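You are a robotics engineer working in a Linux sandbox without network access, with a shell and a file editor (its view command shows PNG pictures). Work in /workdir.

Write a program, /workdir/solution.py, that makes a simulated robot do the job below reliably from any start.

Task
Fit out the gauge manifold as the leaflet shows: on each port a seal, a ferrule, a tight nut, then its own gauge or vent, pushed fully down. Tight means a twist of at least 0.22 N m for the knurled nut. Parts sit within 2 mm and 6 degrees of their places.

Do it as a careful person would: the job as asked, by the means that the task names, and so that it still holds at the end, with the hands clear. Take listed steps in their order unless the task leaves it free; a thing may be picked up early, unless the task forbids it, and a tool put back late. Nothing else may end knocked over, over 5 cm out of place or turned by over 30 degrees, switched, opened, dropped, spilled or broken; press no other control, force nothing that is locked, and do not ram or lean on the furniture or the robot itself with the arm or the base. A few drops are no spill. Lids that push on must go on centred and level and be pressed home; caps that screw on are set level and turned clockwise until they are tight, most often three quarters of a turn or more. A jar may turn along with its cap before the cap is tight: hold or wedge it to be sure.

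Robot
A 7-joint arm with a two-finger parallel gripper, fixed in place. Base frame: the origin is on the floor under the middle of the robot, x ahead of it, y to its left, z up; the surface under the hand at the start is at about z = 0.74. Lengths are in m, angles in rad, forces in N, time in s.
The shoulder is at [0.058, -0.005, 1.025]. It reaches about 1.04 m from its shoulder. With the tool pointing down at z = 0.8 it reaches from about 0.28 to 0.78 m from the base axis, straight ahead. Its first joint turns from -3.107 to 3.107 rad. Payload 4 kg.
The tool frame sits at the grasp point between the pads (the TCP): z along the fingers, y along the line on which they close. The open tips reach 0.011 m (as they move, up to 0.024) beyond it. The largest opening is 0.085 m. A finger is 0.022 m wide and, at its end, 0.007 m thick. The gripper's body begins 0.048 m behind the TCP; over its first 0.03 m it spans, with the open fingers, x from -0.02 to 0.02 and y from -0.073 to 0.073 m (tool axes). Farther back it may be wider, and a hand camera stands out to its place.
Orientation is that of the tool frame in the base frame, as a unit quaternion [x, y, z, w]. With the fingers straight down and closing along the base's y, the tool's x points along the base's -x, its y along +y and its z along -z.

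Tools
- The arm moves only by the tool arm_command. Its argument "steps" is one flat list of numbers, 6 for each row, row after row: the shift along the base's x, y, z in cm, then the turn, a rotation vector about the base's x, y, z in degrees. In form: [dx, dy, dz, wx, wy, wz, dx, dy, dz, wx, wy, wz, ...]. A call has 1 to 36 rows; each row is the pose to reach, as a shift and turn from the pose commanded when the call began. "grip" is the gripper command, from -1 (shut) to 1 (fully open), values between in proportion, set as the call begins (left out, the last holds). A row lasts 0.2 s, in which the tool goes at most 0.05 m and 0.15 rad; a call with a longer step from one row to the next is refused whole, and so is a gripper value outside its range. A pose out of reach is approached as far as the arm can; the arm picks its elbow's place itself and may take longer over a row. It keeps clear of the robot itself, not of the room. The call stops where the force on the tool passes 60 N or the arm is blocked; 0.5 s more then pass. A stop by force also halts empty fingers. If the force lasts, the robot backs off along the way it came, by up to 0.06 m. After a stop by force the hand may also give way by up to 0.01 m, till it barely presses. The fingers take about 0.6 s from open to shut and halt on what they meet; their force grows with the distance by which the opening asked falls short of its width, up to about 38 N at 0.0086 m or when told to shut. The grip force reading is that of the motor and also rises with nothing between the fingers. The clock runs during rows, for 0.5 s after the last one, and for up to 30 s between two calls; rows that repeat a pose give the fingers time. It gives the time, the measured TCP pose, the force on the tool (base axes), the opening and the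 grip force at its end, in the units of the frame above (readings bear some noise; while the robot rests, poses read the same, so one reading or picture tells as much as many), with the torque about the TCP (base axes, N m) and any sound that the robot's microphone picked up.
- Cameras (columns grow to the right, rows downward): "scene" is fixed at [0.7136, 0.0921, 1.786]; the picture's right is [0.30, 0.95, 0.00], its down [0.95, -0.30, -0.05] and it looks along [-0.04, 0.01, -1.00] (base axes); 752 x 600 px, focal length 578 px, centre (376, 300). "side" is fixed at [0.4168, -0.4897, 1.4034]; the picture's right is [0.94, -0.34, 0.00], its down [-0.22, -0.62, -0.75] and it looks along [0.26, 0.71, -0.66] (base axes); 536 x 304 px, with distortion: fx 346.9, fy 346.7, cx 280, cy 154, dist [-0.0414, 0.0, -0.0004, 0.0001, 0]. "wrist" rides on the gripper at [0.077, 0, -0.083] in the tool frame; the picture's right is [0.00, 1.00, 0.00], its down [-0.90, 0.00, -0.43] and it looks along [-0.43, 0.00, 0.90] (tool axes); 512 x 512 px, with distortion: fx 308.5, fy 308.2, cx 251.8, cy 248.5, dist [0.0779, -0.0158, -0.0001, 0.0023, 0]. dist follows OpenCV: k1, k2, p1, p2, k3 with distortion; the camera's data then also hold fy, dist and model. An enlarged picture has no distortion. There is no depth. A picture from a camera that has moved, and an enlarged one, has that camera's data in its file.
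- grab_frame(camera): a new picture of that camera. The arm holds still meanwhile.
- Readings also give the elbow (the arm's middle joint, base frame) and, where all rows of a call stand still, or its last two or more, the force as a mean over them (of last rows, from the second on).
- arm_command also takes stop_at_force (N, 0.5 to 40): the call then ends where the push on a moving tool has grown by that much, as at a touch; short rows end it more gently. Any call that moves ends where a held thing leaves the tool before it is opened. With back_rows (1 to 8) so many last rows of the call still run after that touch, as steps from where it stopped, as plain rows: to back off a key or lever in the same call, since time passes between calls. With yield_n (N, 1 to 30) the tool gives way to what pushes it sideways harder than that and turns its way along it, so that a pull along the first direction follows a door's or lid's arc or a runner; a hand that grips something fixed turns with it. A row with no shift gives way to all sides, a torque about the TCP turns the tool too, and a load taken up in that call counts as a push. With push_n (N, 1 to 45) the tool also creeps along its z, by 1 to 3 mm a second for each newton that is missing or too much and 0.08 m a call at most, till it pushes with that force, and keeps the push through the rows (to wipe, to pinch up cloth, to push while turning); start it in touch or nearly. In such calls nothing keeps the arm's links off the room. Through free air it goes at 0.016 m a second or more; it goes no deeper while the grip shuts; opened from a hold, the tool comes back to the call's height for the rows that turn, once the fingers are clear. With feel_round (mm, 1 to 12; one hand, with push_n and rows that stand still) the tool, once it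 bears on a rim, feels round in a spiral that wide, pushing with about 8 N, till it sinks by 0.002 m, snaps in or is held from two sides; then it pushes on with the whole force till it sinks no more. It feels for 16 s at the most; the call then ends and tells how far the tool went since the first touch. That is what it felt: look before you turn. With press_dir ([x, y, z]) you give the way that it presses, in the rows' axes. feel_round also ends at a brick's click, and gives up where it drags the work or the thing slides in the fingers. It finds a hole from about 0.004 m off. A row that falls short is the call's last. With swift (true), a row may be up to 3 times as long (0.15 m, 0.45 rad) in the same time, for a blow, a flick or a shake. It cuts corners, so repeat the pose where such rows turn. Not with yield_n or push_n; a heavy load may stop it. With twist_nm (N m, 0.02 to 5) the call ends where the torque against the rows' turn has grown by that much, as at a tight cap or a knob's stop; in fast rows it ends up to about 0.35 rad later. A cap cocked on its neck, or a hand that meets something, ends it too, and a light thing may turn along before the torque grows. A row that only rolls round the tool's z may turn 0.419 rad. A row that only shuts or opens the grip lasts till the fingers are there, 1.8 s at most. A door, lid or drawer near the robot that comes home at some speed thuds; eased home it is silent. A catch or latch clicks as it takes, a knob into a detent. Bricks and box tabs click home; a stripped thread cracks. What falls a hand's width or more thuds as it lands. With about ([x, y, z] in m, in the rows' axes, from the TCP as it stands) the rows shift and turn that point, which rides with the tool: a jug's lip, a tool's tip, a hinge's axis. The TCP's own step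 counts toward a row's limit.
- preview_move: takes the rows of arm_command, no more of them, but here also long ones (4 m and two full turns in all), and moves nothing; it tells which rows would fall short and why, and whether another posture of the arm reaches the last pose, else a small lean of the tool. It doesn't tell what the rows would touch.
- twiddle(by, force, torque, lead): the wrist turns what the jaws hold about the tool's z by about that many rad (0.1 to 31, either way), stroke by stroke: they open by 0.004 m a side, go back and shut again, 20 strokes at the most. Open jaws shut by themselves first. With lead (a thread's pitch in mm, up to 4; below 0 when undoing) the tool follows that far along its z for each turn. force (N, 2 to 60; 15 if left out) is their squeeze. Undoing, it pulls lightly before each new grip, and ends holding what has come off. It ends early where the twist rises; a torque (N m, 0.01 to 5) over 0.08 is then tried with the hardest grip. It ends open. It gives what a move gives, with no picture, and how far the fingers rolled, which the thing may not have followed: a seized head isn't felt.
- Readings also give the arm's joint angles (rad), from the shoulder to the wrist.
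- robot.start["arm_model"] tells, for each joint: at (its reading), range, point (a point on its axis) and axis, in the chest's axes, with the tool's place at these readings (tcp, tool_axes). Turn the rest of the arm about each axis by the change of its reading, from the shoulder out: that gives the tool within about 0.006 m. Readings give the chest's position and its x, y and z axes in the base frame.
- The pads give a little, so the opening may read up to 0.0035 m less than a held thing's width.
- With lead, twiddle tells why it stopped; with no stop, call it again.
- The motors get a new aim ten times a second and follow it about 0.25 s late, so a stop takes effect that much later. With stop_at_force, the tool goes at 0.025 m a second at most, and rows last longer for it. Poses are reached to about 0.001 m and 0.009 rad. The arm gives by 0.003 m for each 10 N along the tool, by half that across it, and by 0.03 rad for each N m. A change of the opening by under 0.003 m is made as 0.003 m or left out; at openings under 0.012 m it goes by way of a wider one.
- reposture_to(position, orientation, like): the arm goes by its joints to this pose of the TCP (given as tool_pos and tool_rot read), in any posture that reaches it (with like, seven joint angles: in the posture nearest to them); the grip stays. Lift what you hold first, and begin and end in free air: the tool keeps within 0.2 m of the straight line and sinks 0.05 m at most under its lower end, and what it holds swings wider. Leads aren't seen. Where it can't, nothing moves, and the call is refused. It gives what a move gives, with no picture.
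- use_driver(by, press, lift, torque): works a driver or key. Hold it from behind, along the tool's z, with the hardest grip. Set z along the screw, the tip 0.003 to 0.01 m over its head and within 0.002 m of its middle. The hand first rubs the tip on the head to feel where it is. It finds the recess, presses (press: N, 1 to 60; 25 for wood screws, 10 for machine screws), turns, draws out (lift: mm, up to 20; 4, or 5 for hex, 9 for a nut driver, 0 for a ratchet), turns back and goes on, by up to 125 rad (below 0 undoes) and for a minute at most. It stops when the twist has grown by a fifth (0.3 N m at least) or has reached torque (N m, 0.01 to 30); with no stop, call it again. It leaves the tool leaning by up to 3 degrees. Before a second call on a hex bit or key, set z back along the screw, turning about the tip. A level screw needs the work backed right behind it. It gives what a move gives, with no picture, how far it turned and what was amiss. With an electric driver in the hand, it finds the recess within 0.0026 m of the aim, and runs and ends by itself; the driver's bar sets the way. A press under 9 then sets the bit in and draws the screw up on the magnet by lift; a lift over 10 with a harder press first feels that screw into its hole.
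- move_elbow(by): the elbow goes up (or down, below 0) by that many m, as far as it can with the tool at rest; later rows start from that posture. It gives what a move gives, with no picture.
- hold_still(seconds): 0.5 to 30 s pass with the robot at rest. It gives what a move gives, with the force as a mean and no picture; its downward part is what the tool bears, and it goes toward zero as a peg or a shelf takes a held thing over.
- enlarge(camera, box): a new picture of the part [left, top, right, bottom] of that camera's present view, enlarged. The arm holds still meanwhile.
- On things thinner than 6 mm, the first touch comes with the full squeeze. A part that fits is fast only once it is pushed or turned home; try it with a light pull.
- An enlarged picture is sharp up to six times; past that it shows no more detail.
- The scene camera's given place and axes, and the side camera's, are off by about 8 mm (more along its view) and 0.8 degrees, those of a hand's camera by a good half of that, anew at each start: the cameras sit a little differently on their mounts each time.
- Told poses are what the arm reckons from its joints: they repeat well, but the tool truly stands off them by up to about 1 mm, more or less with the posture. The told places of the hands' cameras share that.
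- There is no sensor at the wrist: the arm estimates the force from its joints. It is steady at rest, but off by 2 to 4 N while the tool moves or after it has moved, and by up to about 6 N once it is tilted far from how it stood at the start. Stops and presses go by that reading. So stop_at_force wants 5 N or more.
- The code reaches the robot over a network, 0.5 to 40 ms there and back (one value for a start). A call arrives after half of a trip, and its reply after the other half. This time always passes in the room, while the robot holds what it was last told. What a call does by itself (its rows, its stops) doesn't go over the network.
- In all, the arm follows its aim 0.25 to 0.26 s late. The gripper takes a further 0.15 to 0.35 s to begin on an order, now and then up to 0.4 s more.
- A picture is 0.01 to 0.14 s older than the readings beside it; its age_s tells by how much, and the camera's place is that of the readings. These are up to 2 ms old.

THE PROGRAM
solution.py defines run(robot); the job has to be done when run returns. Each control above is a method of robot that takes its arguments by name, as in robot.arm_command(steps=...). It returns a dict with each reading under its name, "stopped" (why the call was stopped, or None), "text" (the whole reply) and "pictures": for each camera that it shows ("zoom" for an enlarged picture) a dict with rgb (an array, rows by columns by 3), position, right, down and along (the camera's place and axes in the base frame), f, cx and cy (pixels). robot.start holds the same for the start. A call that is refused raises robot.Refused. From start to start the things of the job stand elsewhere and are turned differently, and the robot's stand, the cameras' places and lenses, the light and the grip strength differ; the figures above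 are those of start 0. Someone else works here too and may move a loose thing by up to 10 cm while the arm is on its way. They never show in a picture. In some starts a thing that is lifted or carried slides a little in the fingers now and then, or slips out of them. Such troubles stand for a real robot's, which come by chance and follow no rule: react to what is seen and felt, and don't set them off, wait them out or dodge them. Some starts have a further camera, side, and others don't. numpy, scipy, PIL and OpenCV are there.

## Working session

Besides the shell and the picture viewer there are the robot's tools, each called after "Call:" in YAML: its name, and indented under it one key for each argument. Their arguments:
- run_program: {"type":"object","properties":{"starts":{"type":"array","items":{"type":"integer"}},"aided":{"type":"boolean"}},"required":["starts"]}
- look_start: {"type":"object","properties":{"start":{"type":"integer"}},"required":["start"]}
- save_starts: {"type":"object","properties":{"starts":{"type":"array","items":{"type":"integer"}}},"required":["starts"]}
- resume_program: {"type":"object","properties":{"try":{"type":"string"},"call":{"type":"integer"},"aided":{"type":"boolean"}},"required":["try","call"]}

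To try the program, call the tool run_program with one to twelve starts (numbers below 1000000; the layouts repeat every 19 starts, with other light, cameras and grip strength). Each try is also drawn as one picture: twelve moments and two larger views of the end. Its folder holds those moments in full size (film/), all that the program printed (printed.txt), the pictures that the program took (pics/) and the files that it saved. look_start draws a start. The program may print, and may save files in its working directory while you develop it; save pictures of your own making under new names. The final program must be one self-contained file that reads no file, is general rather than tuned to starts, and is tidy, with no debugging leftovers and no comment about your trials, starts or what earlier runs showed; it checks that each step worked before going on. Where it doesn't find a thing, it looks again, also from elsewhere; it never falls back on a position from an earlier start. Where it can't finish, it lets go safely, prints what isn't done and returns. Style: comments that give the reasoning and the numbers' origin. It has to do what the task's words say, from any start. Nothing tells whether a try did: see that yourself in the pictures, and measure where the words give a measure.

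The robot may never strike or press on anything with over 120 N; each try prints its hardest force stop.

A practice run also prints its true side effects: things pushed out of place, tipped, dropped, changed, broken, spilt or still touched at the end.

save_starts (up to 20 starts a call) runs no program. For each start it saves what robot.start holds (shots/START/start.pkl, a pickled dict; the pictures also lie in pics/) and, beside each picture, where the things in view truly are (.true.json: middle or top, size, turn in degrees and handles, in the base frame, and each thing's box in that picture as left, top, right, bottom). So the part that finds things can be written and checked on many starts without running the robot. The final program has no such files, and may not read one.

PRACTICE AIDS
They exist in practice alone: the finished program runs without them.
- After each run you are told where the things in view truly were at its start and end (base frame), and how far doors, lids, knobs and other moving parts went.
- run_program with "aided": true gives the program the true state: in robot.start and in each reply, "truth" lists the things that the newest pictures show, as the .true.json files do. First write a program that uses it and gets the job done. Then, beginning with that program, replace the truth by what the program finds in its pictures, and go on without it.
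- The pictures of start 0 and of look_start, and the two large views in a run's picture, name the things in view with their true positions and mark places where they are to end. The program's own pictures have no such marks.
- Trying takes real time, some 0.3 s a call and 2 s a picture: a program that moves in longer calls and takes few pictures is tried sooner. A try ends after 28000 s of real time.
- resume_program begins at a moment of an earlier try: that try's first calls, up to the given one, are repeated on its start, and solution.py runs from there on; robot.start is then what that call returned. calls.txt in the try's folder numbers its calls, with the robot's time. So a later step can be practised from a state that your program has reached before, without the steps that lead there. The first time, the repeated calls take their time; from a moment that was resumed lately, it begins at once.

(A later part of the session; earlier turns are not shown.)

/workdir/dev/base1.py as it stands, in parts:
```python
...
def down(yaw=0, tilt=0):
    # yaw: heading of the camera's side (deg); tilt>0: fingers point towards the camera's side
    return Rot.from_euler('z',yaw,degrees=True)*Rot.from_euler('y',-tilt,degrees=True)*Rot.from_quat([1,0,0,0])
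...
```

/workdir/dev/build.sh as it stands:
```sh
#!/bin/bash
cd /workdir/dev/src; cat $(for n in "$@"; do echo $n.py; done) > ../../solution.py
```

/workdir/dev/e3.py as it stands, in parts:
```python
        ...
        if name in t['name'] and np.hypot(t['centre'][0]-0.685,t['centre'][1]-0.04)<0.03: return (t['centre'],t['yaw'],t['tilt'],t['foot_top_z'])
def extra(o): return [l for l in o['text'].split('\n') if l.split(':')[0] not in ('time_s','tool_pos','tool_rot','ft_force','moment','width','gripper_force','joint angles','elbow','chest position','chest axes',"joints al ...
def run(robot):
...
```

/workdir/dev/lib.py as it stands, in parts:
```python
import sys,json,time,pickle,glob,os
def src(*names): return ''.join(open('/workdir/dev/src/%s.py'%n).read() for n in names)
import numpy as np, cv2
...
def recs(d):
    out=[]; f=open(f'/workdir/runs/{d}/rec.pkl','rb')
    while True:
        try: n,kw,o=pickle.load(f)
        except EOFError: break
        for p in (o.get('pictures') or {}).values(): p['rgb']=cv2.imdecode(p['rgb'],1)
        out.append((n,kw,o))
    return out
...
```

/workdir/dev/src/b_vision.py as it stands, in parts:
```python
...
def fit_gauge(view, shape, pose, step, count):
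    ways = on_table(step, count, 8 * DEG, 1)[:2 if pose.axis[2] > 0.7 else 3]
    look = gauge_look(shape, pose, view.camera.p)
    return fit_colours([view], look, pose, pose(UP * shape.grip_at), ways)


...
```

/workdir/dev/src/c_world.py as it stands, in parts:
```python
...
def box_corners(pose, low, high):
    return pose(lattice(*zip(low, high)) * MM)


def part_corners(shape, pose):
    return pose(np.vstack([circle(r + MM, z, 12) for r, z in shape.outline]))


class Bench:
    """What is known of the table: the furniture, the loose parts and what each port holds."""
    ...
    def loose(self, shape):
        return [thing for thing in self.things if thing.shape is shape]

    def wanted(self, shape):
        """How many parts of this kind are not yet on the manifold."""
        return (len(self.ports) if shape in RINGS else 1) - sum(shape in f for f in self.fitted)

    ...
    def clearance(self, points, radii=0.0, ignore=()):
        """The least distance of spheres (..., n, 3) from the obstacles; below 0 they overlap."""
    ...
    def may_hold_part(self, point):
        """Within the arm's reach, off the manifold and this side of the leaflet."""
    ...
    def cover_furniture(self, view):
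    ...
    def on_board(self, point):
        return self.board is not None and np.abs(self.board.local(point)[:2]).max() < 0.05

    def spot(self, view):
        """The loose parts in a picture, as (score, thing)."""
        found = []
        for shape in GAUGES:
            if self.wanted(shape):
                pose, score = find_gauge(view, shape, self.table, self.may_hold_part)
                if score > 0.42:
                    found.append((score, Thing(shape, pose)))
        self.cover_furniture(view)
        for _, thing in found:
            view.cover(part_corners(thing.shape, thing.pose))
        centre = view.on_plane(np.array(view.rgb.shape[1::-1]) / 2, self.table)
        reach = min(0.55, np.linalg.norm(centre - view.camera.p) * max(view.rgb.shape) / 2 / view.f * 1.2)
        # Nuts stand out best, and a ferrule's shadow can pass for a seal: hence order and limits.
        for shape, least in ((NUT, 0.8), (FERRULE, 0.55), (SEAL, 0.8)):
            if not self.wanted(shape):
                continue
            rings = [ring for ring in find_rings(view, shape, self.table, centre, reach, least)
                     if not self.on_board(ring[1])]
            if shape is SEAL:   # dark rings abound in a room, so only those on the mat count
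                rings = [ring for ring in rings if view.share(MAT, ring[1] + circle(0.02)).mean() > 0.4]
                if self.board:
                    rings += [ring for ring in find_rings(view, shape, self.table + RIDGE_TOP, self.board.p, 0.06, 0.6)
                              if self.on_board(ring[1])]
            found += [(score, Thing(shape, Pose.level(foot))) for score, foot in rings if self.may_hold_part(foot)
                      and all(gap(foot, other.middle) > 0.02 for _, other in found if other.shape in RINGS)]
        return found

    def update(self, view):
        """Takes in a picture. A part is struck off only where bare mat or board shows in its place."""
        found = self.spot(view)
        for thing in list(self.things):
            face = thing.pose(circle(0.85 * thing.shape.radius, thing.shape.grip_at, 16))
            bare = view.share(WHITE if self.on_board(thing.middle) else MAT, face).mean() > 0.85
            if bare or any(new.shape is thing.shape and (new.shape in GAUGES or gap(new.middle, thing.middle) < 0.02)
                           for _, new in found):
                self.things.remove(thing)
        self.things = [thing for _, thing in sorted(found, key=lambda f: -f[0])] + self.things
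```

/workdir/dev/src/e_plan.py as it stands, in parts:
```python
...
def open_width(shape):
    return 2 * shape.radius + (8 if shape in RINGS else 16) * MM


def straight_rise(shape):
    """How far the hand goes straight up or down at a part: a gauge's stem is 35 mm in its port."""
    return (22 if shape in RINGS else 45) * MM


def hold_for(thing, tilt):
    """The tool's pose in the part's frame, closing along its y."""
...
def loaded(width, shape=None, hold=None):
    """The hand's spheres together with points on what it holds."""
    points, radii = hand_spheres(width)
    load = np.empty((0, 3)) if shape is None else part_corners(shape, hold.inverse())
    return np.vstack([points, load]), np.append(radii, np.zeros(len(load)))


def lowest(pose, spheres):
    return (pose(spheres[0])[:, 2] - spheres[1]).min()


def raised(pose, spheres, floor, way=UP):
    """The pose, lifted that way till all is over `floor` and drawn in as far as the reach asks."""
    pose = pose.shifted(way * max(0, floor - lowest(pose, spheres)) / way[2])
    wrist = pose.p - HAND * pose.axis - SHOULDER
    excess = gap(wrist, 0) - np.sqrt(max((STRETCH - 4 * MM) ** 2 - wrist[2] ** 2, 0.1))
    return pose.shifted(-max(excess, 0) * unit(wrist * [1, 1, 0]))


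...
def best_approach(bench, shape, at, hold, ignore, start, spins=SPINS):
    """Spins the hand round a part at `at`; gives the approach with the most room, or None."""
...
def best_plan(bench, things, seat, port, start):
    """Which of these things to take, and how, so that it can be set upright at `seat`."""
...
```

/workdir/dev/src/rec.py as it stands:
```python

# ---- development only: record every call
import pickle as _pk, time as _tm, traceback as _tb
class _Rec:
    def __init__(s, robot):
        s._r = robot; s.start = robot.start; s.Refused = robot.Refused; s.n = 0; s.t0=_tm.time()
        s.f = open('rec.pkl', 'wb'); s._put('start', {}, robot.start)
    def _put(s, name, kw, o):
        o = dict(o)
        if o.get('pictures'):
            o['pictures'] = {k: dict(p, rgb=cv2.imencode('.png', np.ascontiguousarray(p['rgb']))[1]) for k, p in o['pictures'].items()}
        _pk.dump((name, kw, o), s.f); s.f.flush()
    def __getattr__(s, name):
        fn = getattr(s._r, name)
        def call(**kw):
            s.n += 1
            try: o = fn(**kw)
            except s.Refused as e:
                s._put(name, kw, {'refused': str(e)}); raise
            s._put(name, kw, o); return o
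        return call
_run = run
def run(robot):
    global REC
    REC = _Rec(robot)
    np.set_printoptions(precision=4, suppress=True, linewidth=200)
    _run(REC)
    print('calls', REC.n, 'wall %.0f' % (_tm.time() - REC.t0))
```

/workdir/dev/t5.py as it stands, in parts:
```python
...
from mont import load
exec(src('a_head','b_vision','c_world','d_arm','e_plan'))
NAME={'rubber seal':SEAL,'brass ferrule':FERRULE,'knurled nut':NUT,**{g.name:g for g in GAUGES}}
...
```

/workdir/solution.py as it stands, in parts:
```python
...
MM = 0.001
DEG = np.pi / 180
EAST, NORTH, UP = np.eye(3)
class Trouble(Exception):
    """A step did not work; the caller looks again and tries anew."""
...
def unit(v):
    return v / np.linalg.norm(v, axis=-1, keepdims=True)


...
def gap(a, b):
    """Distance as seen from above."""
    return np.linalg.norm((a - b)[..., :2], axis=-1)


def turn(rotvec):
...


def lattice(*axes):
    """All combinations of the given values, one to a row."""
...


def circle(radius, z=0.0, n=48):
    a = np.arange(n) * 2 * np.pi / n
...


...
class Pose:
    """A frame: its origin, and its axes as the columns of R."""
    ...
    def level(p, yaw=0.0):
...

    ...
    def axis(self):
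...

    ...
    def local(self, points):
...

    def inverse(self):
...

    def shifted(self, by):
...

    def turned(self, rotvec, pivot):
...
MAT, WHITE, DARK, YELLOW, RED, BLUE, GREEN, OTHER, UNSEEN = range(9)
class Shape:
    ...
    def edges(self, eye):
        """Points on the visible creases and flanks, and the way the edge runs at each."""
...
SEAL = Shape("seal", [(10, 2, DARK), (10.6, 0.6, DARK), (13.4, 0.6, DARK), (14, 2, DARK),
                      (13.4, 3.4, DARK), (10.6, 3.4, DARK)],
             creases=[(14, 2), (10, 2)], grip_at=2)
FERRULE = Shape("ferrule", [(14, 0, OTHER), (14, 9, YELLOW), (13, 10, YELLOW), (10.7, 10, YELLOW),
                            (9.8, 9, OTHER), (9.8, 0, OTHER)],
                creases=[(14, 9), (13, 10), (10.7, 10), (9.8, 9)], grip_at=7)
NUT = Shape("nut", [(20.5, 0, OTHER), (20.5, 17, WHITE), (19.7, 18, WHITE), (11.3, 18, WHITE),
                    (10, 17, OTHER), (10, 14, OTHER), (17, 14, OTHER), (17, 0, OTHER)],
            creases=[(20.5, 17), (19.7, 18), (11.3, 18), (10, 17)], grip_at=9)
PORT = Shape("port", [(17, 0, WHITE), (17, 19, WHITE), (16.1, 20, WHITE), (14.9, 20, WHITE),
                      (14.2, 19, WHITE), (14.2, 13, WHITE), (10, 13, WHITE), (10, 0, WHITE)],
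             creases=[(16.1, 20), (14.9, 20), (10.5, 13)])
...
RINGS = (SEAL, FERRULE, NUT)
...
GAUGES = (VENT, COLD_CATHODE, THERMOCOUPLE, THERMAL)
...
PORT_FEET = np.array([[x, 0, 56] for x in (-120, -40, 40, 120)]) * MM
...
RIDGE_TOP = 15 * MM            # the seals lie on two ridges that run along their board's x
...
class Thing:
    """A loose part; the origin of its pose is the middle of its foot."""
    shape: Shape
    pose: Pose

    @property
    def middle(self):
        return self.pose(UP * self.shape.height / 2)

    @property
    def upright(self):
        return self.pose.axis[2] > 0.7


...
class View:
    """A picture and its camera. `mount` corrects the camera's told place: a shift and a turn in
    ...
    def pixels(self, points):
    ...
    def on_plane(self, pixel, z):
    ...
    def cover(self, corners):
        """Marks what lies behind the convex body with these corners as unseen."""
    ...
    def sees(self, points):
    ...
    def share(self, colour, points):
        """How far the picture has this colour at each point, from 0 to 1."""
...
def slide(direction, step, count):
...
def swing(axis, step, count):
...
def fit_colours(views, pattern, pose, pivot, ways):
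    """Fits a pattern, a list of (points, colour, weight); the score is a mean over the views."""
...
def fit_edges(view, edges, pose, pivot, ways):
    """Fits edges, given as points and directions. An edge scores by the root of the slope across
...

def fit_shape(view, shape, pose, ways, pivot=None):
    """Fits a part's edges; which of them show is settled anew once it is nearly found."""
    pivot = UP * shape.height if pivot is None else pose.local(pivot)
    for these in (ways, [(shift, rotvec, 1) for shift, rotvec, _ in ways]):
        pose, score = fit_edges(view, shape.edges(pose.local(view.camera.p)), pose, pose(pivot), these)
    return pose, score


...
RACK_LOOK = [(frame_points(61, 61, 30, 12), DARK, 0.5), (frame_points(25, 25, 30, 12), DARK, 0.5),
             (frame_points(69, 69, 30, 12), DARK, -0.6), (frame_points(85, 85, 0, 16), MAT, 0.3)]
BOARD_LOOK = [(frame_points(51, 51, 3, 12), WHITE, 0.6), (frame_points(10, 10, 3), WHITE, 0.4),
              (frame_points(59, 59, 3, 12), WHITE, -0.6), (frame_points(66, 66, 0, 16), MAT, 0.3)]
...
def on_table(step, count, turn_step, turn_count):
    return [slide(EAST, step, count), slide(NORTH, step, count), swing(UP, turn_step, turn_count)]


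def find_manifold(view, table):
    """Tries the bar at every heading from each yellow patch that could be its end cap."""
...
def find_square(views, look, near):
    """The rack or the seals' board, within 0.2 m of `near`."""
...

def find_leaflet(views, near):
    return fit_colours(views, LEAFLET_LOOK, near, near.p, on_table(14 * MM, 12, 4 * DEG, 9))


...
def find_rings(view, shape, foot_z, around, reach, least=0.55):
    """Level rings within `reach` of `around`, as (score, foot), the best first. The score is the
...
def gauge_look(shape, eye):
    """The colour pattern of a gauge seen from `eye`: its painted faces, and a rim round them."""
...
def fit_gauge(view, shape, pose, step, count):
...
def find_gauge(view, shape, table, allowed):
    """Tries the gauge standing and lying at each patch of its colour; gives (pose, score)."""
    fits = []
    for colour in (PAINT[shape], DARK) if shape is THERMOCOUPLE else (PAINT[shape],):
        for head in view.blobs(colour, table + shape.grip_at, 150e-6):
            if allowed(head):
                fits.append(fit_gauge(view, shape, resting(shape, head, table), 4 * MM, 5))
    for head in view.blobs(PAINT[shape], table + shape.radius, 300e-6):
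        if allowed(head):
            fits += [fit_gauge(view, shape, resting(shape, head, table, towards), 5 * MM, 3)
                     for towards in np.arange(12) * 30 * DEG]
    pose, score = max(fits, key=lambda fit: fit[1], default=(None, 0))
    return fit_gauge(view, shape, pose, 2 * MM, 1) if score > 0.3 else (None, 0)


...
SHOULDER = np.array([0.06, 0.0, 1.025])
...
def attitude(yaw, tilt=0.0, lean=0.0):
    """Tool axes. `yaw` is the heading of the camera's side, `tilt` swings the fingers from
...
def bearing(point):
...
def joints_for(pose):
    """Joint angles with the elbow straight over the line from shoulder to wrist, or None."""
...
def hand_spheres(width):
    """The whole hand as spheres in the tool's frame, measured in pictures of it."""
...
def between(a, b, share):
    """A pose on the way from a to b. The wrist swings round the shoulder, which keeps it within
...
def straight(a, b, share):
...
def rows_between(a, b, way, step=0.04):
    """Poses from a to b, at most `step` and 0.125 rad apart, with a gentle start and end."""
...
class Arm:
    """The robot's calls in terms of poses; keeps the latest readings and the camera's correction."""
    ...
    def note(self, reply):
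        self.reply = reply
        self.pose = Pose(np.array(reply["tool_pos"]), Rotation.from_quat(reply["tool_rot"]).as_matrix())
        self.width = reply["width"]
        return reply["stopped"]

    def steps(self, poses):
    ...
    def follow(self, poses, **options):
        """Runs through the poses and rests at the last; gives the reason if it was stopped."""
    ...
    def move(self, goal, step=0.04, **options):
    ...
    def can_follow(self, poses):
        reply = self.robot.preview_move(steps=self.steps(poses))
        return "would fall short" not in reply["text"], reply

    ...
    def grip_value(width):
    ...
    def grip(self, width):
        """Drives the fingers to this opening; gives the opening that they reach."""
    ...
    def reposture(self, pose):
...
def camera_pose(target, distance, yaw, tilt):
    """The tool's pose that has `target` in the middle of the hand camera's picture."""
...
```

View /workdir/v/a.png

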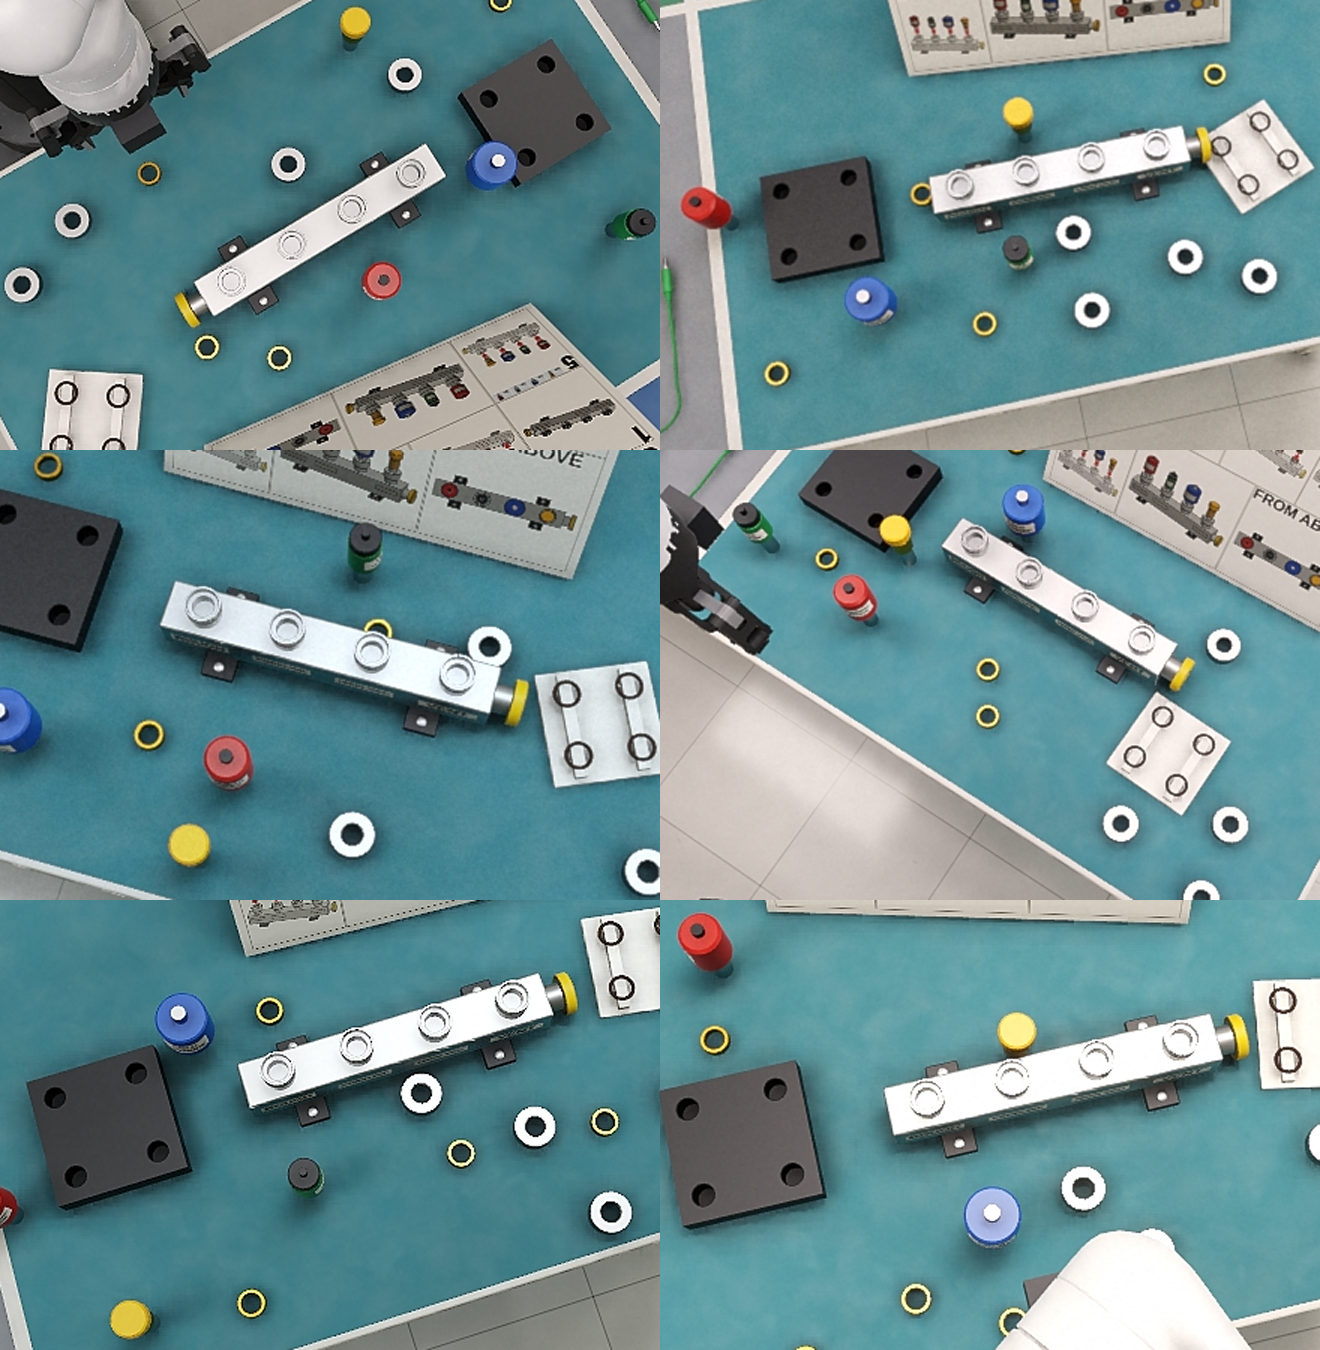

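```bash
cd /workdir; python3 - <<'E'
def sub(p,a,b):
    p='/workdir/dev/src/'+p+'.py'; s=open(p).read(); assert s.count(a)==1,(p,a,s.count(a)); open(p,'w').write(s.replace(a,b))
sub('b_vision','''def fit_shape(view, shape, pose, ways, pivot=None):
    """Fits a part's edges; which of them show is settled anew once it is nearly found."""
    pivot = UP * shape.height if pivot is None else pose.local(pivot)
    for these in (ways, [(shift, rotvec, 1) for shift, rotvec, _ in ways]):
        pose, score = fit_edges(view, shape.edges(pose.local(view.camera.p)), pose, pose(pivot), these)
    return pose, score
''','''def fit_shape(view, shape, pose, ways, stretch=1.0):
    """Fits a part's edges; which of them show is settled anew once it is nearly found."""
    for these in (ways, [(shift, rotvec, 1) for shift, rotvec, _ in ways]):
        points, directions = shape.edges(pose.local(view.camera.p))
        pose, score = fit_edges(view, (points * stretch, directions * stretch), pose, pose(UP * shape.grip_at), these)
    return pose, score


def sideways(step, count):
    return [slide(EAST, step, count), slide(NORTH, step, count)]
''')
sub('b_vision','''    return [slide(EAST, step, count), slide(NORTH, step, count), swing(UP, turn_step, turn_count)]''','''    return sideways(step, count) + [swing(UP, turn_step, turn_count)]''')
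sub('b_vision','''def find_leaflet(''','''def fit_ridges(view, board):
    """The board is square; only the edges of its ridges tell which way round it lies."""
    points = lattice(np.linspace(-44, 44, 45), [-35.5, -24.5, 24.5, 35.5], [RIDGE_TOP / MM]) * MM
    fits = [fit_edges(view, (points, np.tile(EAST, (len(points), 1))), board.turned(UP * quarter, board.p),
                      board.p, on_table(MM, 4, 1.5 * DEG, 3)) for quarter in (0, np.pi / 2)]
    log('ridges', [(round(p.yaw / DEG), round(float(s), 2)) for p, s in fits]) #DEV
    return max(fits, key=lambda fit: fit[1])[0]


def find_leaflet(''')
sub('b_vision','''    ways = on_table(step, count, 8 * DEG, 1)[:2 if pose.axis[2] > 0.7 else 3]
    look = gauge_look(shape, pose, view.camera.p)
    return fit_colours([view], look, pose, pose(UP * shape.grip_at), ways)
''','''    ways = sideways(step, count) if pose.axis[2] > 0.7 else on_table(step, count, 8 * DEG, 1)
    return fit_colours([view], gauge_look(shape, pose, view.camera.p), pose, pose(UP * shape.grip_at), ways)
''')
sub('b_vision','''    return fit_gauge(view, shape, pose, 2 * MM, 1) if score > 0.3 else (None, 0)''','''    # Of a gauge that is cut by the picture's edge, one can't tell whether it stands or lies.
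    if score < 0.3 or view.sees(part_corners(shape, pose)).mean() < 0.85:
        return None, 0
    return fit_gauge(view, shape, pose, 2 * MM, 1)''')
sub('a_head','''    shape: Shape
    pose: Pose

    @property
    def middle''','''    shape: Shape
    pose: Pose
    score: float = 0.0   # how well it matched when it was last seen

    @property
    def middle''')
s=open('/workdir/dev/src/c_world.py').read()
old=s[s.index("    def spot(self, view):"):]
new='''    def spot(self, view):
        """The loose parts in a picture."""
        found = []
        view.cover(box_corners(self.manifold, (-184, -21, 14), (-168, 21, 55)))   # the cap is as yellow as the vent
        for shape in GAUGES:
            if self.wanted(shape):
                pose, score = find_gauge(view, shape, self.table, self.may_hold_part)
                if score > 0.42 and view.share(MAT, pose.p + circle(0.05)).mean() > 0.1:
                    found.append(Thing(shape, pose, score))
        self.cover_furniture(view)
        for thing in found:
            view.cover(part_corners(thing.shape, thing.pose))
        centre = view.on_plane(np.array(view.rgb.shape[1::-1]) / 2, self.table)
        reach = min(0.55, np.linalg.norm(centre - view.camera.p) * max(view.rgb.shape) / 2 / view.f * 1.2)
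        # Nuts stand out best, and a ferrule's shadow can pass for a seal: hence order and limits.
        for shape, least in ((NUT, 0.8), (FERRULE, 0.55), (SEAL, 0.8)):
            if not self.wanted(shape):
                continue
            rings = [ring for ring in find_rings(view, shape, self.table, centre, reach, least)
                     if not self.on_board(ring[1])]
            if shape is SEAL:   # dark rings abound in a room, so only those on the mat count
                rings = [ring for ring in rings if view.share(MAT, ring[1] + circle(0.02)).mean() > 0.4]
                if self.board:
                    rings += [ring for ring in find_rings(view, shape, self.table + RIDGE_TOP, self.board.p, 0.06, 0.6)
                              if self.on_board(ring[1])]
            found += [Thing(shape, Pose.level(foot), score) for score, foot in rings if self.may_hold_part(foot)
                      and all(gap(foot, other.middle) > 0.02 for other in found if other.shape in RINGS)]
        return found

    def update(self, view):
        """Takes in a picture. A part is struck off only where bare mat or board shows in its place."""
        found = self.spot(view)
        for old in list(self.things):
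            face = old.pose(circle(0.85 * old.shape.radius, old.shape.grip_at, 16))
            if view.share(WHITE if self.on_board(old.middle) else MAT, face).mean() > 0.85:
                self.things.remove(old)
        for new in found:
            twins = [old for old in self.loose(new.shape) if new.shape in GAUGES or gap(new.middle, old.middle) < 0.02]
            if all(gap(new.middle, old.middle) < 0.02 or new.score > 0.9 * old.score for old in twins):
                self.things = [thing for thing in self.things if thing not in twins] + [new]
        log('things', ' '.join('%s%s(%.3f %.3f %.2f)' % (t.shape.name[:7], '' if t.upright else '_LYING', *t.middle[:2], t.score) for t in self.things)) #DEV
'''
open('/workdir/dev/src/c_world.py','w').write(s.replace(old,new))
sub('d_arm','''        return "would fall short" not in reply["text"], reply''','''        return "would fall short" not in reply["text"]''')
sub('d_arm','''        self.width = reply["width"]
''','''        self.width = reply["width"]
        self.joints = np.array(reply["joint angles"])
''')
sub('rec',"# ---- development only: record every call\n","""# ---- development only: record every call
_LOG=None
def log(*a):
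    global _LOG
    if _LOG is None: _LOG=open('log.txt','w')
    print('[%d]'%REC.n,*[('%.4g'%x if isinstance(x,(float,np.floating)) else x) for x in a],file=_LOG,flush=True)
""")
E
sed -i 's/^def src(\*names): return/def log(*a): pass\ndef src(*names): return/' dev/lib.py
cat > dev/src/f_job.py <<'E'


# --------------------------------------------------------------------------------------- job

TABLE = 0.74                   # as the task gives it; the calibration refines it
TOUCH = 7                      # N; the force reading is off by up to 4 N in motion
# The height of each part's foot over its port's foot when it is home; the nut's is before it is turned.
SEAT = {SEAL: 13 * MM, FERRULE: 17 * MM, NUT: 17 * MM, **dict.fromkeys(GAUGES, 0.0)}
SEAL_DROP = 11 * MM            # the seal is let go with the tips just over the rim, and falls in
PITCH = 1.4 * MM
# Views for the calibration: the first of two ports, distance, yaw and tilt in degrees.
CALIBRATION_VIEWS = ((2, 0.33, 0, 25), (2, 0.2, 0, 25), (2, 0.2, 90, 20), (1, 0.2, -90, 20), (1, 0.21, -30, 0), (0, 0.2, 0, 40))


class Fitter:
    """Does the job, step by step. `held` is the part in the fingers, `hold` the tool's pose in its frame."""

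    def __init__(self, robot):
        self.robot = robot
        self.arm = Arm(robot)
        self.bench = None
        self.held = self.hold = None

    # ---- getting about

    def spheres(self):
        return loaded(self.arm.width, self.held, self.hold)

    def go_home(self, azimuth):
        """Puts the elbow up, over the table's near edge, with the camera looking straight down."""
        self.arm.reposture(Pose(np.append(SHOULDER[:2] + 0.45 * turn(UP * azimuth)[:2, 0], 1.1), attitude(azimuth, 25 * DEG)))

    def travel(self, goal, **options):
        """Goes to the goal over the top of everything, as low as leaves 15 mm of room."""
        arm, spheres = self.arm, self.spheres()
        for height in CRUISE + np.array([0, 0.03, 0.06, 0.1, 0.15, 0.2]):
            a, b = (raised(pose, spheres, self.bench.table + height - 2 * MM) for pose in (arm.pose, goal))
            across = [between(a, b, share) for share in np.linspace(0, 1, 30)]
            if (self.bench.clearance(np.array([pose(spheres[0]) for pose in across]), spheres[1]).min() > 15 * MM
                    and min(lowest(pose, spheres) for pose in across) > self.bench.table + CRUISE - 8 * MM):
                break
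        else:
            raise Trouble("no free way")
        rows = rows_between(a, b, between)
        if np.linalg.norm(a.p - arm.pose.p) > MM:
            rows = rows_between(arm.pose, a, straight) + rows
        if np.linalg.norm(b.p - goal.p) > MM:
            rows += rows_between(b, goal, straight)
        self.expect_free(arm.follow(rows, **options))
        log('travel', height, 'err', (arm.pose.p - goal.p) * 1000, 'q', arm.joints.round(2), np.array(joints_for(goal) or [0]).round(2)) #DEV

    @staticmethod
    def expect_free(stopped):
        if stopped:
            raise Trouble(stopped)

    def descend(self, goal, slow=8 * MM, force=TOUCH):
        """Goes straight to the goal, the last stretch at 5 mm/s; tells whether it touched."""
        arm = self.arm
        length = np.linalg.norm(goal.p - arm.pose.p)
        left = np.append(np.arange(length - 3 * MM, slow, -3 * MM), np.arange(min(slow, length), 0, -MM))
        stopped = arm.follow([straight(goal, arm.pose, rest / length) for rest in left] + [goal], stop_at_force=force)
        log('descend', (arm.pose.p - goal.p) * 1000, np.array(arm.reply['ft_force']), stopped or '') #DEV
        return stopped

    # ---- finding things

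    def view_from(self, target, distance, yaw, tilt):
        pose = camera_pose(target, distance, bearing(target) + yaw * DEG, tilt * DEG)
        self.travel(raised(pose, self.spheres(), self.bench.table + CRUISE))

    def find_bench(self):
        """The scene camera tells where to look first; the hand camera has the last word."""
        hint = find_manifold(View(self.robot.start["pictures"]["scene"]), TABLE)
        for azimuth in ([bearing(hint.p)] if hint else []) + list(np.array([0, -40, 40, -80, 80, -20, 20]) * DEG):
            self.go_home(azimuth)
            manifold = find_manifold(self.arm.look(), TABLE)
            if manifold:
                self.bench = Bench(manifold)
                return
        raise Trouble("the manifold is not to be seen")

    def calibrate(self):
        """Finds the camera's true place on the hand, and the manifold's, from the ports seen from
        several sides. Only bearings count: a ring's size is a poor measure of its distance."""
        shots = []
        for first, distance, yaw, tilt in CALIBRATION_VIEWS:
            rims = np.array(self.bench.ports) + UP * PORT.height
            self.view_from(rims[first:first + 2].mean(0), distance, yaw, tilt)
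            shots += [(port, self.arm.look(rims[port], 0.034)) for port in (first, first + 1)]

        def sighting(port, view, x, step, count, depths):
            view.camera = view.told * Pose(x[:3], turn(x[3:6]))
            foot = Pose.level(x[6:9], x[9])(PORT_FEET[port])
            ray = unit(foot + UP * PORT.height - view.camera.p)
            u = unit(np.cross(ray, view.camera.R[:, 0]))
            ways = [slide(u, step, count), slide(np.cross(ray, u), step, count), slide(ray, 6 * MM, depths)]
            pose, _ = fit_shape(view, PORT, Pose.level(foot), ways if depths else ways[:2])
            return port, view.told, view.camera.local(pose(UP * PORT.height)), np.array([u, np.cross(ray, u)])

        def misses(x):   # in units of what is to be expected: 0.2 mm, and the task's 5 mm and 0.5 degrees
            rims = Pose.level(x[6:9], x[9])(PORT_FEET + UP * PORT.height)
            off = [across @ ((told * Pose(x[:3], turn(x[3:6])))(seen) - rims[port]) for port, told, seen, across in sightings]
            return np.concatenate([np.ravel(off) / (0.2 * MM), x[:3] / (5 * MM), x[3:6] / 0.008])

        x = np.concatenate([self.arm.mount, self.bench.manifold.p, [self.bench.manifold.yaw]])
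        for search in ((0.6 * MM, 28, 2), (0.3 * MM, 4, 0)):
            sightings = [sighting(port, view, x, *search) for port, view in shots]
            x = least_squares(misses, x, x_scale=MM, loss="soft_l1").x
        log('cal', (x * 1000).round(2), 'miss', (misses(x)[:-6] * 0.2).round(1)) #DEV
        self.arm.mount, self.bench = x[:6], Bench(Pose.level(x[6:9], x[9]))
        return np.median(np.abs(misses(x)[:-6])) < 2

    def survey(self):
        """Looks over the whole mat, for the furniture and the loose parts."""
        bench, views = self.bench, []
        for x, distance, tilt in ((-0.25, 0.46, 36), (0, 0.5, 32), (0.3, 0.46, 36)):
            self.view_from(bench.manifold([x, 0, 0]), distance, 0, tilt)
            views.append(self.arm.look())
            if x < 0:
                board, score = find_square(views, BOARD_LOOK, bench.manifold * Pose.level([-0.28, 0, 0]))
                bench.board = fit_ridges(self.arm.look(board.p, 0.08), board) if score > 0.5 else None
                log('board', score) #DEV
        rack, score = find_square(views[1:], RACK_LOOK, bench.manifold * Pose.level([0.3, 0, 0]))
        bench.rack = rack if score > 0.4 else None
        log('rack', score, rack.p) #DEV
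        leaflet, score = find_leaflet(views, bench.manifold * Pose.level([0, -0.22, 0], np.pi))
        bench.leaflet = leaflet if score > 0.4 else None
        log('leaflet', score, leaflet.p, leaflet.yaw / DEG) #DEV
        for view in views:
            bench.update(view)

    def search(self, shape):
        """Looks for a missing part from one side after another, also behind the manifold."""
        for x, y, yaw in ((0, -0.06, 0), (-0.25, 0, 0), (0.3, 0, 0), (0, 0.15, 0), (-0.15, -0.1, 60), (0.15, -0.1, -60),
                          (0.45, -0.1, 0), (0.3, 0.2, 0), (-0.3, 0.2, 0), (-0.4, -0.1, 0)):
            self.view_from(self.bench.manifold([x, y, 0]), 0.36, yaw, 22)
            self.bench.update(self.arm.look())
            if self.bench.loose(shape):
                return
        raise Trouble(f"no loose {shape.name} is to be seen")

    # ---- taking a part

    def seat(self, shape, port):
        return Pose.level(self.bench.ports[port] + UP * (SEAT[shape] + SEAL_DROP * (shape is SEAL)))

    def hover_over(self, shape, seat, port):
        """Goes over the part that is best taken, and looks whether all is still as it was."""
        arm, bench = self.arm, self.bench
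        looked = False
        for _ in range(6):
            if not bench.loose(shape):
                self.search(shape)
            plan = best_plan(bench, bench.loose(shape), seat, port, arm.pose)
            if plan is None:
                raise Trouble(f"there is no room to take the {shape.name}")
            log('plan', shape.name, plan.thing.middle, 'tilt', plan.tilt / DEG, 'room', plan.pick.room * 1000, plan.put.room * 1000, 'cost', plan.cost) #DEV
            if looked and gap(plan.pick.hover.p, arm.pose.p) < 0.03:
                return plan
            self.travel(plan.pick.hover, grip=arm.grip_value(open_width(shape) + 0.02))
            bench.update(arm.look())
            looked = True
        raise Trouble(f"the {shape.name} does not stay where it is seen")

    def measure(self, thing):
        """Measures a loose part closely; gives how far it is from where it was thought to be."""
        view = self.arm.look(thing.middle, thing.shape.radius + thing.shape.height / 2 + 0.008)
        ways = sideways(0.6 * MM, 9) if thing.upright else on_table(0.8 * MM, 5, 2 * DEG, 3)
        pose, score = fit_shape(view, thing.shape, thing.pose, ways)
        log('measure', thing.shape.name, pose.p, (pose.p - thing.pose.p) * 1000, score) #DEV
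        dbg(view, thing.shape, pose) #DEV
        shift, thing.pose = pose.p - thing.pose.p, pose
        return shift

    def take(self, shape, seat, port):
        arm = self.arm
        plan = self.hover_over(shape, seat, port)
        thing = plan.thing
        spin = thing.pose.inverse() * plan.pick.goal
        self.travel(plan.pick.hover)
        self.measure(thing)
        above = (thing.pose * spin).shifted(UP * straight_rise(shape))
        self.expect_free(arm.move(above, 0.025, grip=arm.grip_value(open_width(shape))))
        self.measure(thing)
        goal = thing.pose * spin
        if self.descend(goal, slow=4 * MM) and arm.pose.p[2] > goal.p[2] + 2 * MM:
            self.withdraw(above, plan.pick.hover)
            raise Trouble(f"the fingers met something on the way to the {shape.name}")
        arm.grip(2 * shape.radius - 9 * MM)   # 9 mm short gives the full force
        log('grip', arm.width, arm.reply['gripper_force'], np.array(arm.reply['ft_force'])) #DEV
        self.held, self.hold = shape, thing.pose.inverse() * arm.pose
        self.bench.things.remove(thing)
        self.withdraw(above, plan.pick.hover)
        self.check_hold()

    def withdraw(self, above, hover):
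        self.expect_free(self.arm.follow(rows_between(self.arm.pose, above, straight, 0.015)
                                         + rows_between(above, hover, straight, 0.03)))

    def check_hold(self):
        """Measures how the part sits in the fingers."""
        arm, shape = self.arm, self.held
        part = arm.pose * self.hold.inverse()
        view = arm.look(part(UP * shape.height / 2), shape.radius + shape.height / 2 + 0.008)
        across = arm.pose.R[:, 1]
        ahead = unit(np.cross(across, part.axis))
        part = Pose(part.p, np.array([ahead, np.cross(part.axis, ahead), part.axis]).T)
        stretch = np.array([1.17, 0.73, 1]) if shape is SEAL else 1.0
        ways = [slide(ahead, 0.5 * MM, 8), slide(across, 0.5 * MM, 2)]
        plain, score = fit_shape(view, shape, part, ways, stretch)
        free, better = fit_shape(view, shape, plain, [slide(ahead, 0.8 * MM, 6), slide(part.axis, MM, 5), swing(across, 3 * DEG, 4)], stretch)
        log('hold', shape.name, 'w', arm.width, 'plain', (part.local(plain.p) * 1000).round(2), score, 'free', (part.local(free(UP * shape.grip_at)) * 1000 - UP * shape.grip_at * 1000).round(2), np.degrees(np.arcsin(free.axis @ ahead)), better) #DEV
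        dbg(view, shape, plain, stretch) #DEV
        self.hold = plain.inverse() * arm.pose

    # ---- setting a part in its place

    def look_pose(self, hover):
        """Stands back from the port, so that the camera looks down on it past the fingers."""
        return hover.shifted(-0.04 * unit(np.cross(hover.R[:, 1], -UP)))

    def measure_port(self, port):
        """Measures what is uppermost on the port; the arm's error here is that at the port itself."""
        arm, fitted = self.arm, self.bench.fitted[port]
        shape = fitted[-1] if fitted and fitted[-1] is not SEAL else PORT
        known = Pose.level(self.bench.ports[port] + UP * {PORT: 0, FERRULE: 17 * MM, NUT: 12 * MM}[shape])
        view = arm.look(known(UP * shape.height), 0.03)
        if self.held:
            view.cover(part_corners(self.held, arm.pose * self.hold.inverse()))
        pose, score = fit_shape(view, shape, known, sideways(0.4 * MM, 6))
        log('port', port, shape.name, (pose.p - known.p) * 1000, score) #DEV
        dbg(view, shape, pose) #DEV
        return pose.p - known.p

    def put(self, port):
        arm, bench, shape = self.arm, self.bench, self.held
        seat = self.seat(shape, port)
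        approach = best_approach(bench, shape, seat, self.hold, [port], arm.pose)
        if approach is None:
            raise Trouble(f"there is no room to set the {shape.name} down")
        self.travel(self.look_pose(approach.hover))
        self.check_hold()
        seat = seat.shifted(self.measure_port(port))
        approach = best_approach(bench, shape, seat, self.hold, [port], arm.pose)
        goal = approach.goal
        above = goal.shifted(UP * straight_rise(shape))
        self.expect_free(arm.follow(rows_between(arm.pose, approach.hover, straight) + rows_between(approach.hover, above, straight, 0.02)))
        if shape is SEAL:
            self.descend(goal)
        else:
            self.descend(goal.shifted(-UP * 4 * MM))
            log('foot over seat', ((arm.pose * self.hold.inverse()).p - seat.p) * 1000) #DEV
        arm.grip(open_width(shape))
        self.held = None
        self.withdraw(above, approach.hover)
        bench.fitted[port].append(shape)
        if shape in RINGS:
            self.travel(self.look_pose(approach.hover))
            home = Pose.level(seat.p - UP * SEAL_DROP * (shape is SEAL))
            view = arm.look(home(UP * shape.height), 0.03)
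            pose, score = fit_shape(view, shape, home, sideways(0.4 * MM, 10))
            log('verify', shape.name, (pose.p - home.p) * 1000, score) #DEV
            dbg(view, shape, pose) #DEV

    def strokes(self, port):
        """The tool's poses along the longest clockwise stroke on a nut for which there is room."""
        at = Pose.level(self.bench.ports[port] + UP * 12 * MM)
        points, radii = hand_spheres(open_width(NUT))
        best = []
        for tilt in np.array([0, 8, 16, 25]) * DEG:
            poses = [at * Pose.level(np.zeros(3), bearing(at.p) + spin) * hold_for(Thing(NUT, at), tilt)
                     for spin in np.arange(120, -121, -10) * DEG]
            room = self.bench.clearance(np.array([pose(points) for pose in poses]), radii, [port])
            stroke = []
            for pose, free in zip(poses, room > 4 * MM):
                stroke = stroke + [pose] if free and joints_for(pose.shifted(UP * straight_rise(NUT))) else []
                best = max(best, stroke, key=len)
            if len(best) > 9:
                break
        return best

    def tighten(self, port):
        arm = self.arm
        stroke = self.strokes(port)
        above = stroke[0].shifted(UP * straight_rise(NUT))
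        hover = raised(above, self.spheres(), self.bench.table + CRUISE + 0.01)
        self.travel(hover, grip=arm.grip_value(open_width(NUT)))
        self.expect_free(arm.move(above, 0.02))
        self.descend(stroke[0], slow=0)
        forth = [pose.shifted(-UP * PITCH * i / 36) for i, pose in enumerate(stroke)]
        turns, firm = 0, 0
        while turns < 9 and firm < 2:
            arm.grip(2 * NUT.radius - 9 * MM)
            before = arm.reply["moment"][2]
            stopped = arm.follow([straight(a, b, s) for a, b in zip(forth, forth[1:]) for s in (0.5, 1)][::1 if abs(forth[0].axis[2]) < 0.999 else 4] + forth[-1:])
            twist = arm.reply["moment"][2]
            turns += (len(stroke) - 1) / 36
            log('stroke', turns, 'before', before, 'twist', twist, 'w', arm.width, np.array(arm.reply['ft_force']), arm.reply['gripper_force'], stopped or '') #DEV
            firm += twist > 0.35
            arm.grip(open_width(NUT))
            back = stroke[::-1]
            self.expect_free(arm.follow([straight(a, b, s) for a, b in zip(back, back[1:]) for s in (0.5, 1)][::1 if abs(forth[0].axis[2]) < 0.999 else 4] + back[-1:]))
        self.withdraw(above, hover)

    def work(self):
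        self.find_bench()
        self.calibrate()
        self.survey()
        for shape in RINGS:
            for port in range(4):
                log('=====', shape.name, port) #DEV
                self.take(shape, self.seat(shape, port), port)
                self.put(port)
                if shape is NUT:
                    self.tighten(port)
        for port, shape in enumerate(GAUGES):
            log('=====', shape.name, port) #DEV
            self.take(shape, self.seat(shape, port), port)
            self.put(port)
        self.travel(raised(self.arm.pose, self.spheres(), self.bench.table + 0.25))


def run(robot):
    try:
        Fitter(robot).work()
    except Trouble as trouble:
        print("Not done:", trouble)
E
cat >> dev/src/rec.py <<'E'
def dbg(view, shape, pose, stretch=1.0):
    im = view.rgb[:, :, ::-1].copy(); im[view.unseen > 0] //= 2
    for u in view.pixels(pose(shape.edges(pose.local(view.camera.p))[0] * stretch)): cv2.circle(im, (int(round(u[0])), int(round(u[1]))), 1, (0, 0, 255), -1)
    cv2.putText(im, str(REC.n), (5, 30), 0, 1, (255, 255, 255), 2)
    cv2.imwrite('d%04d.jpg' % REC.n, im)
E
cat > dev/b.sh <<'E'
#!/bin/bash
/workdir/dev/build.sh a_head b_vision c_world d_arm e_plan f_job "$@" rec; python3 -m pyflakes /workdir/solution.py 2>/dev/null; python3 -c "exec(open('/workdir/solution.py').read())"
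E
chmod +x dev/b.sh; dev/b.sh
```

```text
(no output)
```

Call:
run_program:
  starts: [0,7]

```text
start 0: the program ran to its end; ended at 116 s after 84 calls; force stops 0; side effects: none; picture: runs/017_start0/film.png
truly, at the start (base frame, m): rubber seal middle [0.741, -0.128, 0.757], turned -98.0 degrees; brass ferrule middle [0.728, 0.135, 0.745], turned 113.0 degrees; thermal gauge middle [0.585, 0.206, 0.794], turned 79.0 degrees; rubber seal middle [0.749, -0.069, 0.757], turned -98.0 degrees; brass ferrule middle [0.511, 0.061, 0.745], turned -15.0 degrees; thermocouple gauge middle [0.634, 0.291, 0.793], turned 178.0 degrees; rubber seal middle [0.682, -0.12, 0.757], turned -98.0 degrees; brass ferrule middle [0.571, 0.437, 0.745], turned 134.0 degrees; cold cathode gauge middle [0.795, 0.562, 0.795], turned -150.0 degrees; rubber seal middle [0.69, -0.061, 0.757], turned -98.0 degrees; brass ferrule middle [0.554, 0.274, 0.745], turned 85.0 degrees; vent fitting middle [0.812, 0.394, 0.786], turned 4.0 degrees; knurled nut middle [0.581, 0.083, 0.749], turned 25.0 degrees; knurled nut middle [0.777, 0.028, 0.749], turned -146.0 degrees; knurled nut middle [0.786, 0.149, 0.749], turned -101.0 degrees; knurled nut middle [0.575, -0.137, 0.749], turned -13.0 degrees
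truly, at the end (base frame, m): rubber seal middle [0.742, -0.129, 0.757], turned -98.0 degrees; brass ferrule middle [0.728, 0.135, 0.745], turned 113.0 degrees; thermal gauge middle [0.585, 0.206, 0.794], turned 79.0 degrees; rubber seal middle [0.681, 0.04, 0.816], turned -125.0 degrees; brass ferrule middle [0.511, 0.061, 0.745], turned -15.0 degrees; thermocouple gauge middle [0.634, 0.291, 0.793], turned 178.0 degrees; rubber seal middle [0.682, 0.118, 0.815], turned -28.0 degrees; brass ferrule middle [0.571, 0.437, 0.745], turned 134.0 degrees; cold cathode gauge middle [0.795, 0.562, 0.795], turned -150.0 degrees; rubber seal middle [0.69, -0.061, 0.757], turned -98.0 degrees; brass ferrule middle [0.554, 0.274, 0.745], turned 85.0 degrees; vent fitting middle [0.812, 0.394, 0.786], turned 4.0 degrees; knurled nut middle [0.581, 0.083, 0.749], turned 25.0 degrees; knurled nut middle [0.777, 0.028, 0.749], turned -146.0 degrees; knurled nut middle [0.786, 0.149, 0.749], turned -101.0 degrees; knurled nut middle [0.575, -0.137, 0.749], turned -13.0 degrees
Not done: there is no room to take the seal
calls 84 wall 132

start 7: the program ran to its end; ended at 203 s after 150 calls; force stops 0; side effects: none; picture: runs/017_start7/film.png
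truly, at the start (base frame, m): rubber seal middle [0.65, -0.107, 0.757], turned -114.0 degrees; brass ferrule middle [0.715, 0.207, 0.745], turned 180.0 degrees; thermal gauge middle [0.686, 0.384, 0.794], turned 75.0 degrees; rubber seal middle [0.675, -0.052, 0.757], turned -114.0 degrees; brass ferrule middle [0.518, 0.18, 0.745], turned 27.0 degrees; thermocouple gauge middle [0.787, 0.623, 0.793], turned -18.0 degrees; rubber seal middle [0.595, -0.082, 0.757], turned -114.0 degrees; brass ferrule middle [0.512, 0.375, 0.745], turned 62.0 degrees; cold cathode gauge middle [0.533, 0.541, 0.795], turned -112.0 degrees; rubber seal middle [0.62, -0.028, 0.757], turned -114.0 degrees; brass ferrule middle [0.449, 0.408, 0.745], turned 38.0 degrees; vent fitting middle [0.603, 0.693, 0.786], turned -112.0 degrees; knurled nut middle [0.463, 0.29, 0.749], turned 151.0 degrees; knurled nut middle [0.506, -0.116, 0.749], turned 151.0 degrees; knurled nut middle [0.56, 0.24, 0.749], turned 19.0 degrees; knurled nut middle [0.474, 0.094, 0.749], turned -164.0 degrees
truly, at the end (base frame, m): rubber seal middle [0.638, 0.38, 0.815], turned -78.0 degrees; brass ferrule middle [0.715, 0.207, 0.745], turned 180.0 degrees; thermal gauge middle [0.686, 0.384, 0.794], turned 75.0 degrees; brass ferrule middle [0.635, 0.22, 0.818], turned 32.0 degrees; thermocouple gauge middle [0.787, 0.623, 0.793], turned -18.0 degrees; rubber seal middle [0.639, 0.302, 0.816], turned -70.0 degrees; brass ferrule middle [0.635, 0.14, 0.818], turned 62.0 degrees; cold cathode gauge middle [0.533, 0.541, 0.795], turned -112.0 degrees; brass ferrule middle [0.491, 0.365, 0.746], turned 45.0 degrees; vent fitting middle [0.603, 0.693, 0.786], turned -112.0 degrees; knurled nut middle [0.463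, 0.29, 0.749], turned 151.0 degrees; knurled nut middle [0.506, -0.116, 0.749], turned 151.0 degrees; knurled nut middle [0.56, 0.24, 0.749], turned 19.0 degrees; knurled nut middle [0.474, 0.094, 0.749], turned -164.0 degrees; gauge holder middle [0.614, 0.526, 0.754], turned -80.0 degrees; green plug middle [0.613, 0.76, 0.745], turned -90.0 degrees
Not done: stopped in row 9: the held thing left the tool; the commanded pose is now the measured one
calls 150 wall 250
```

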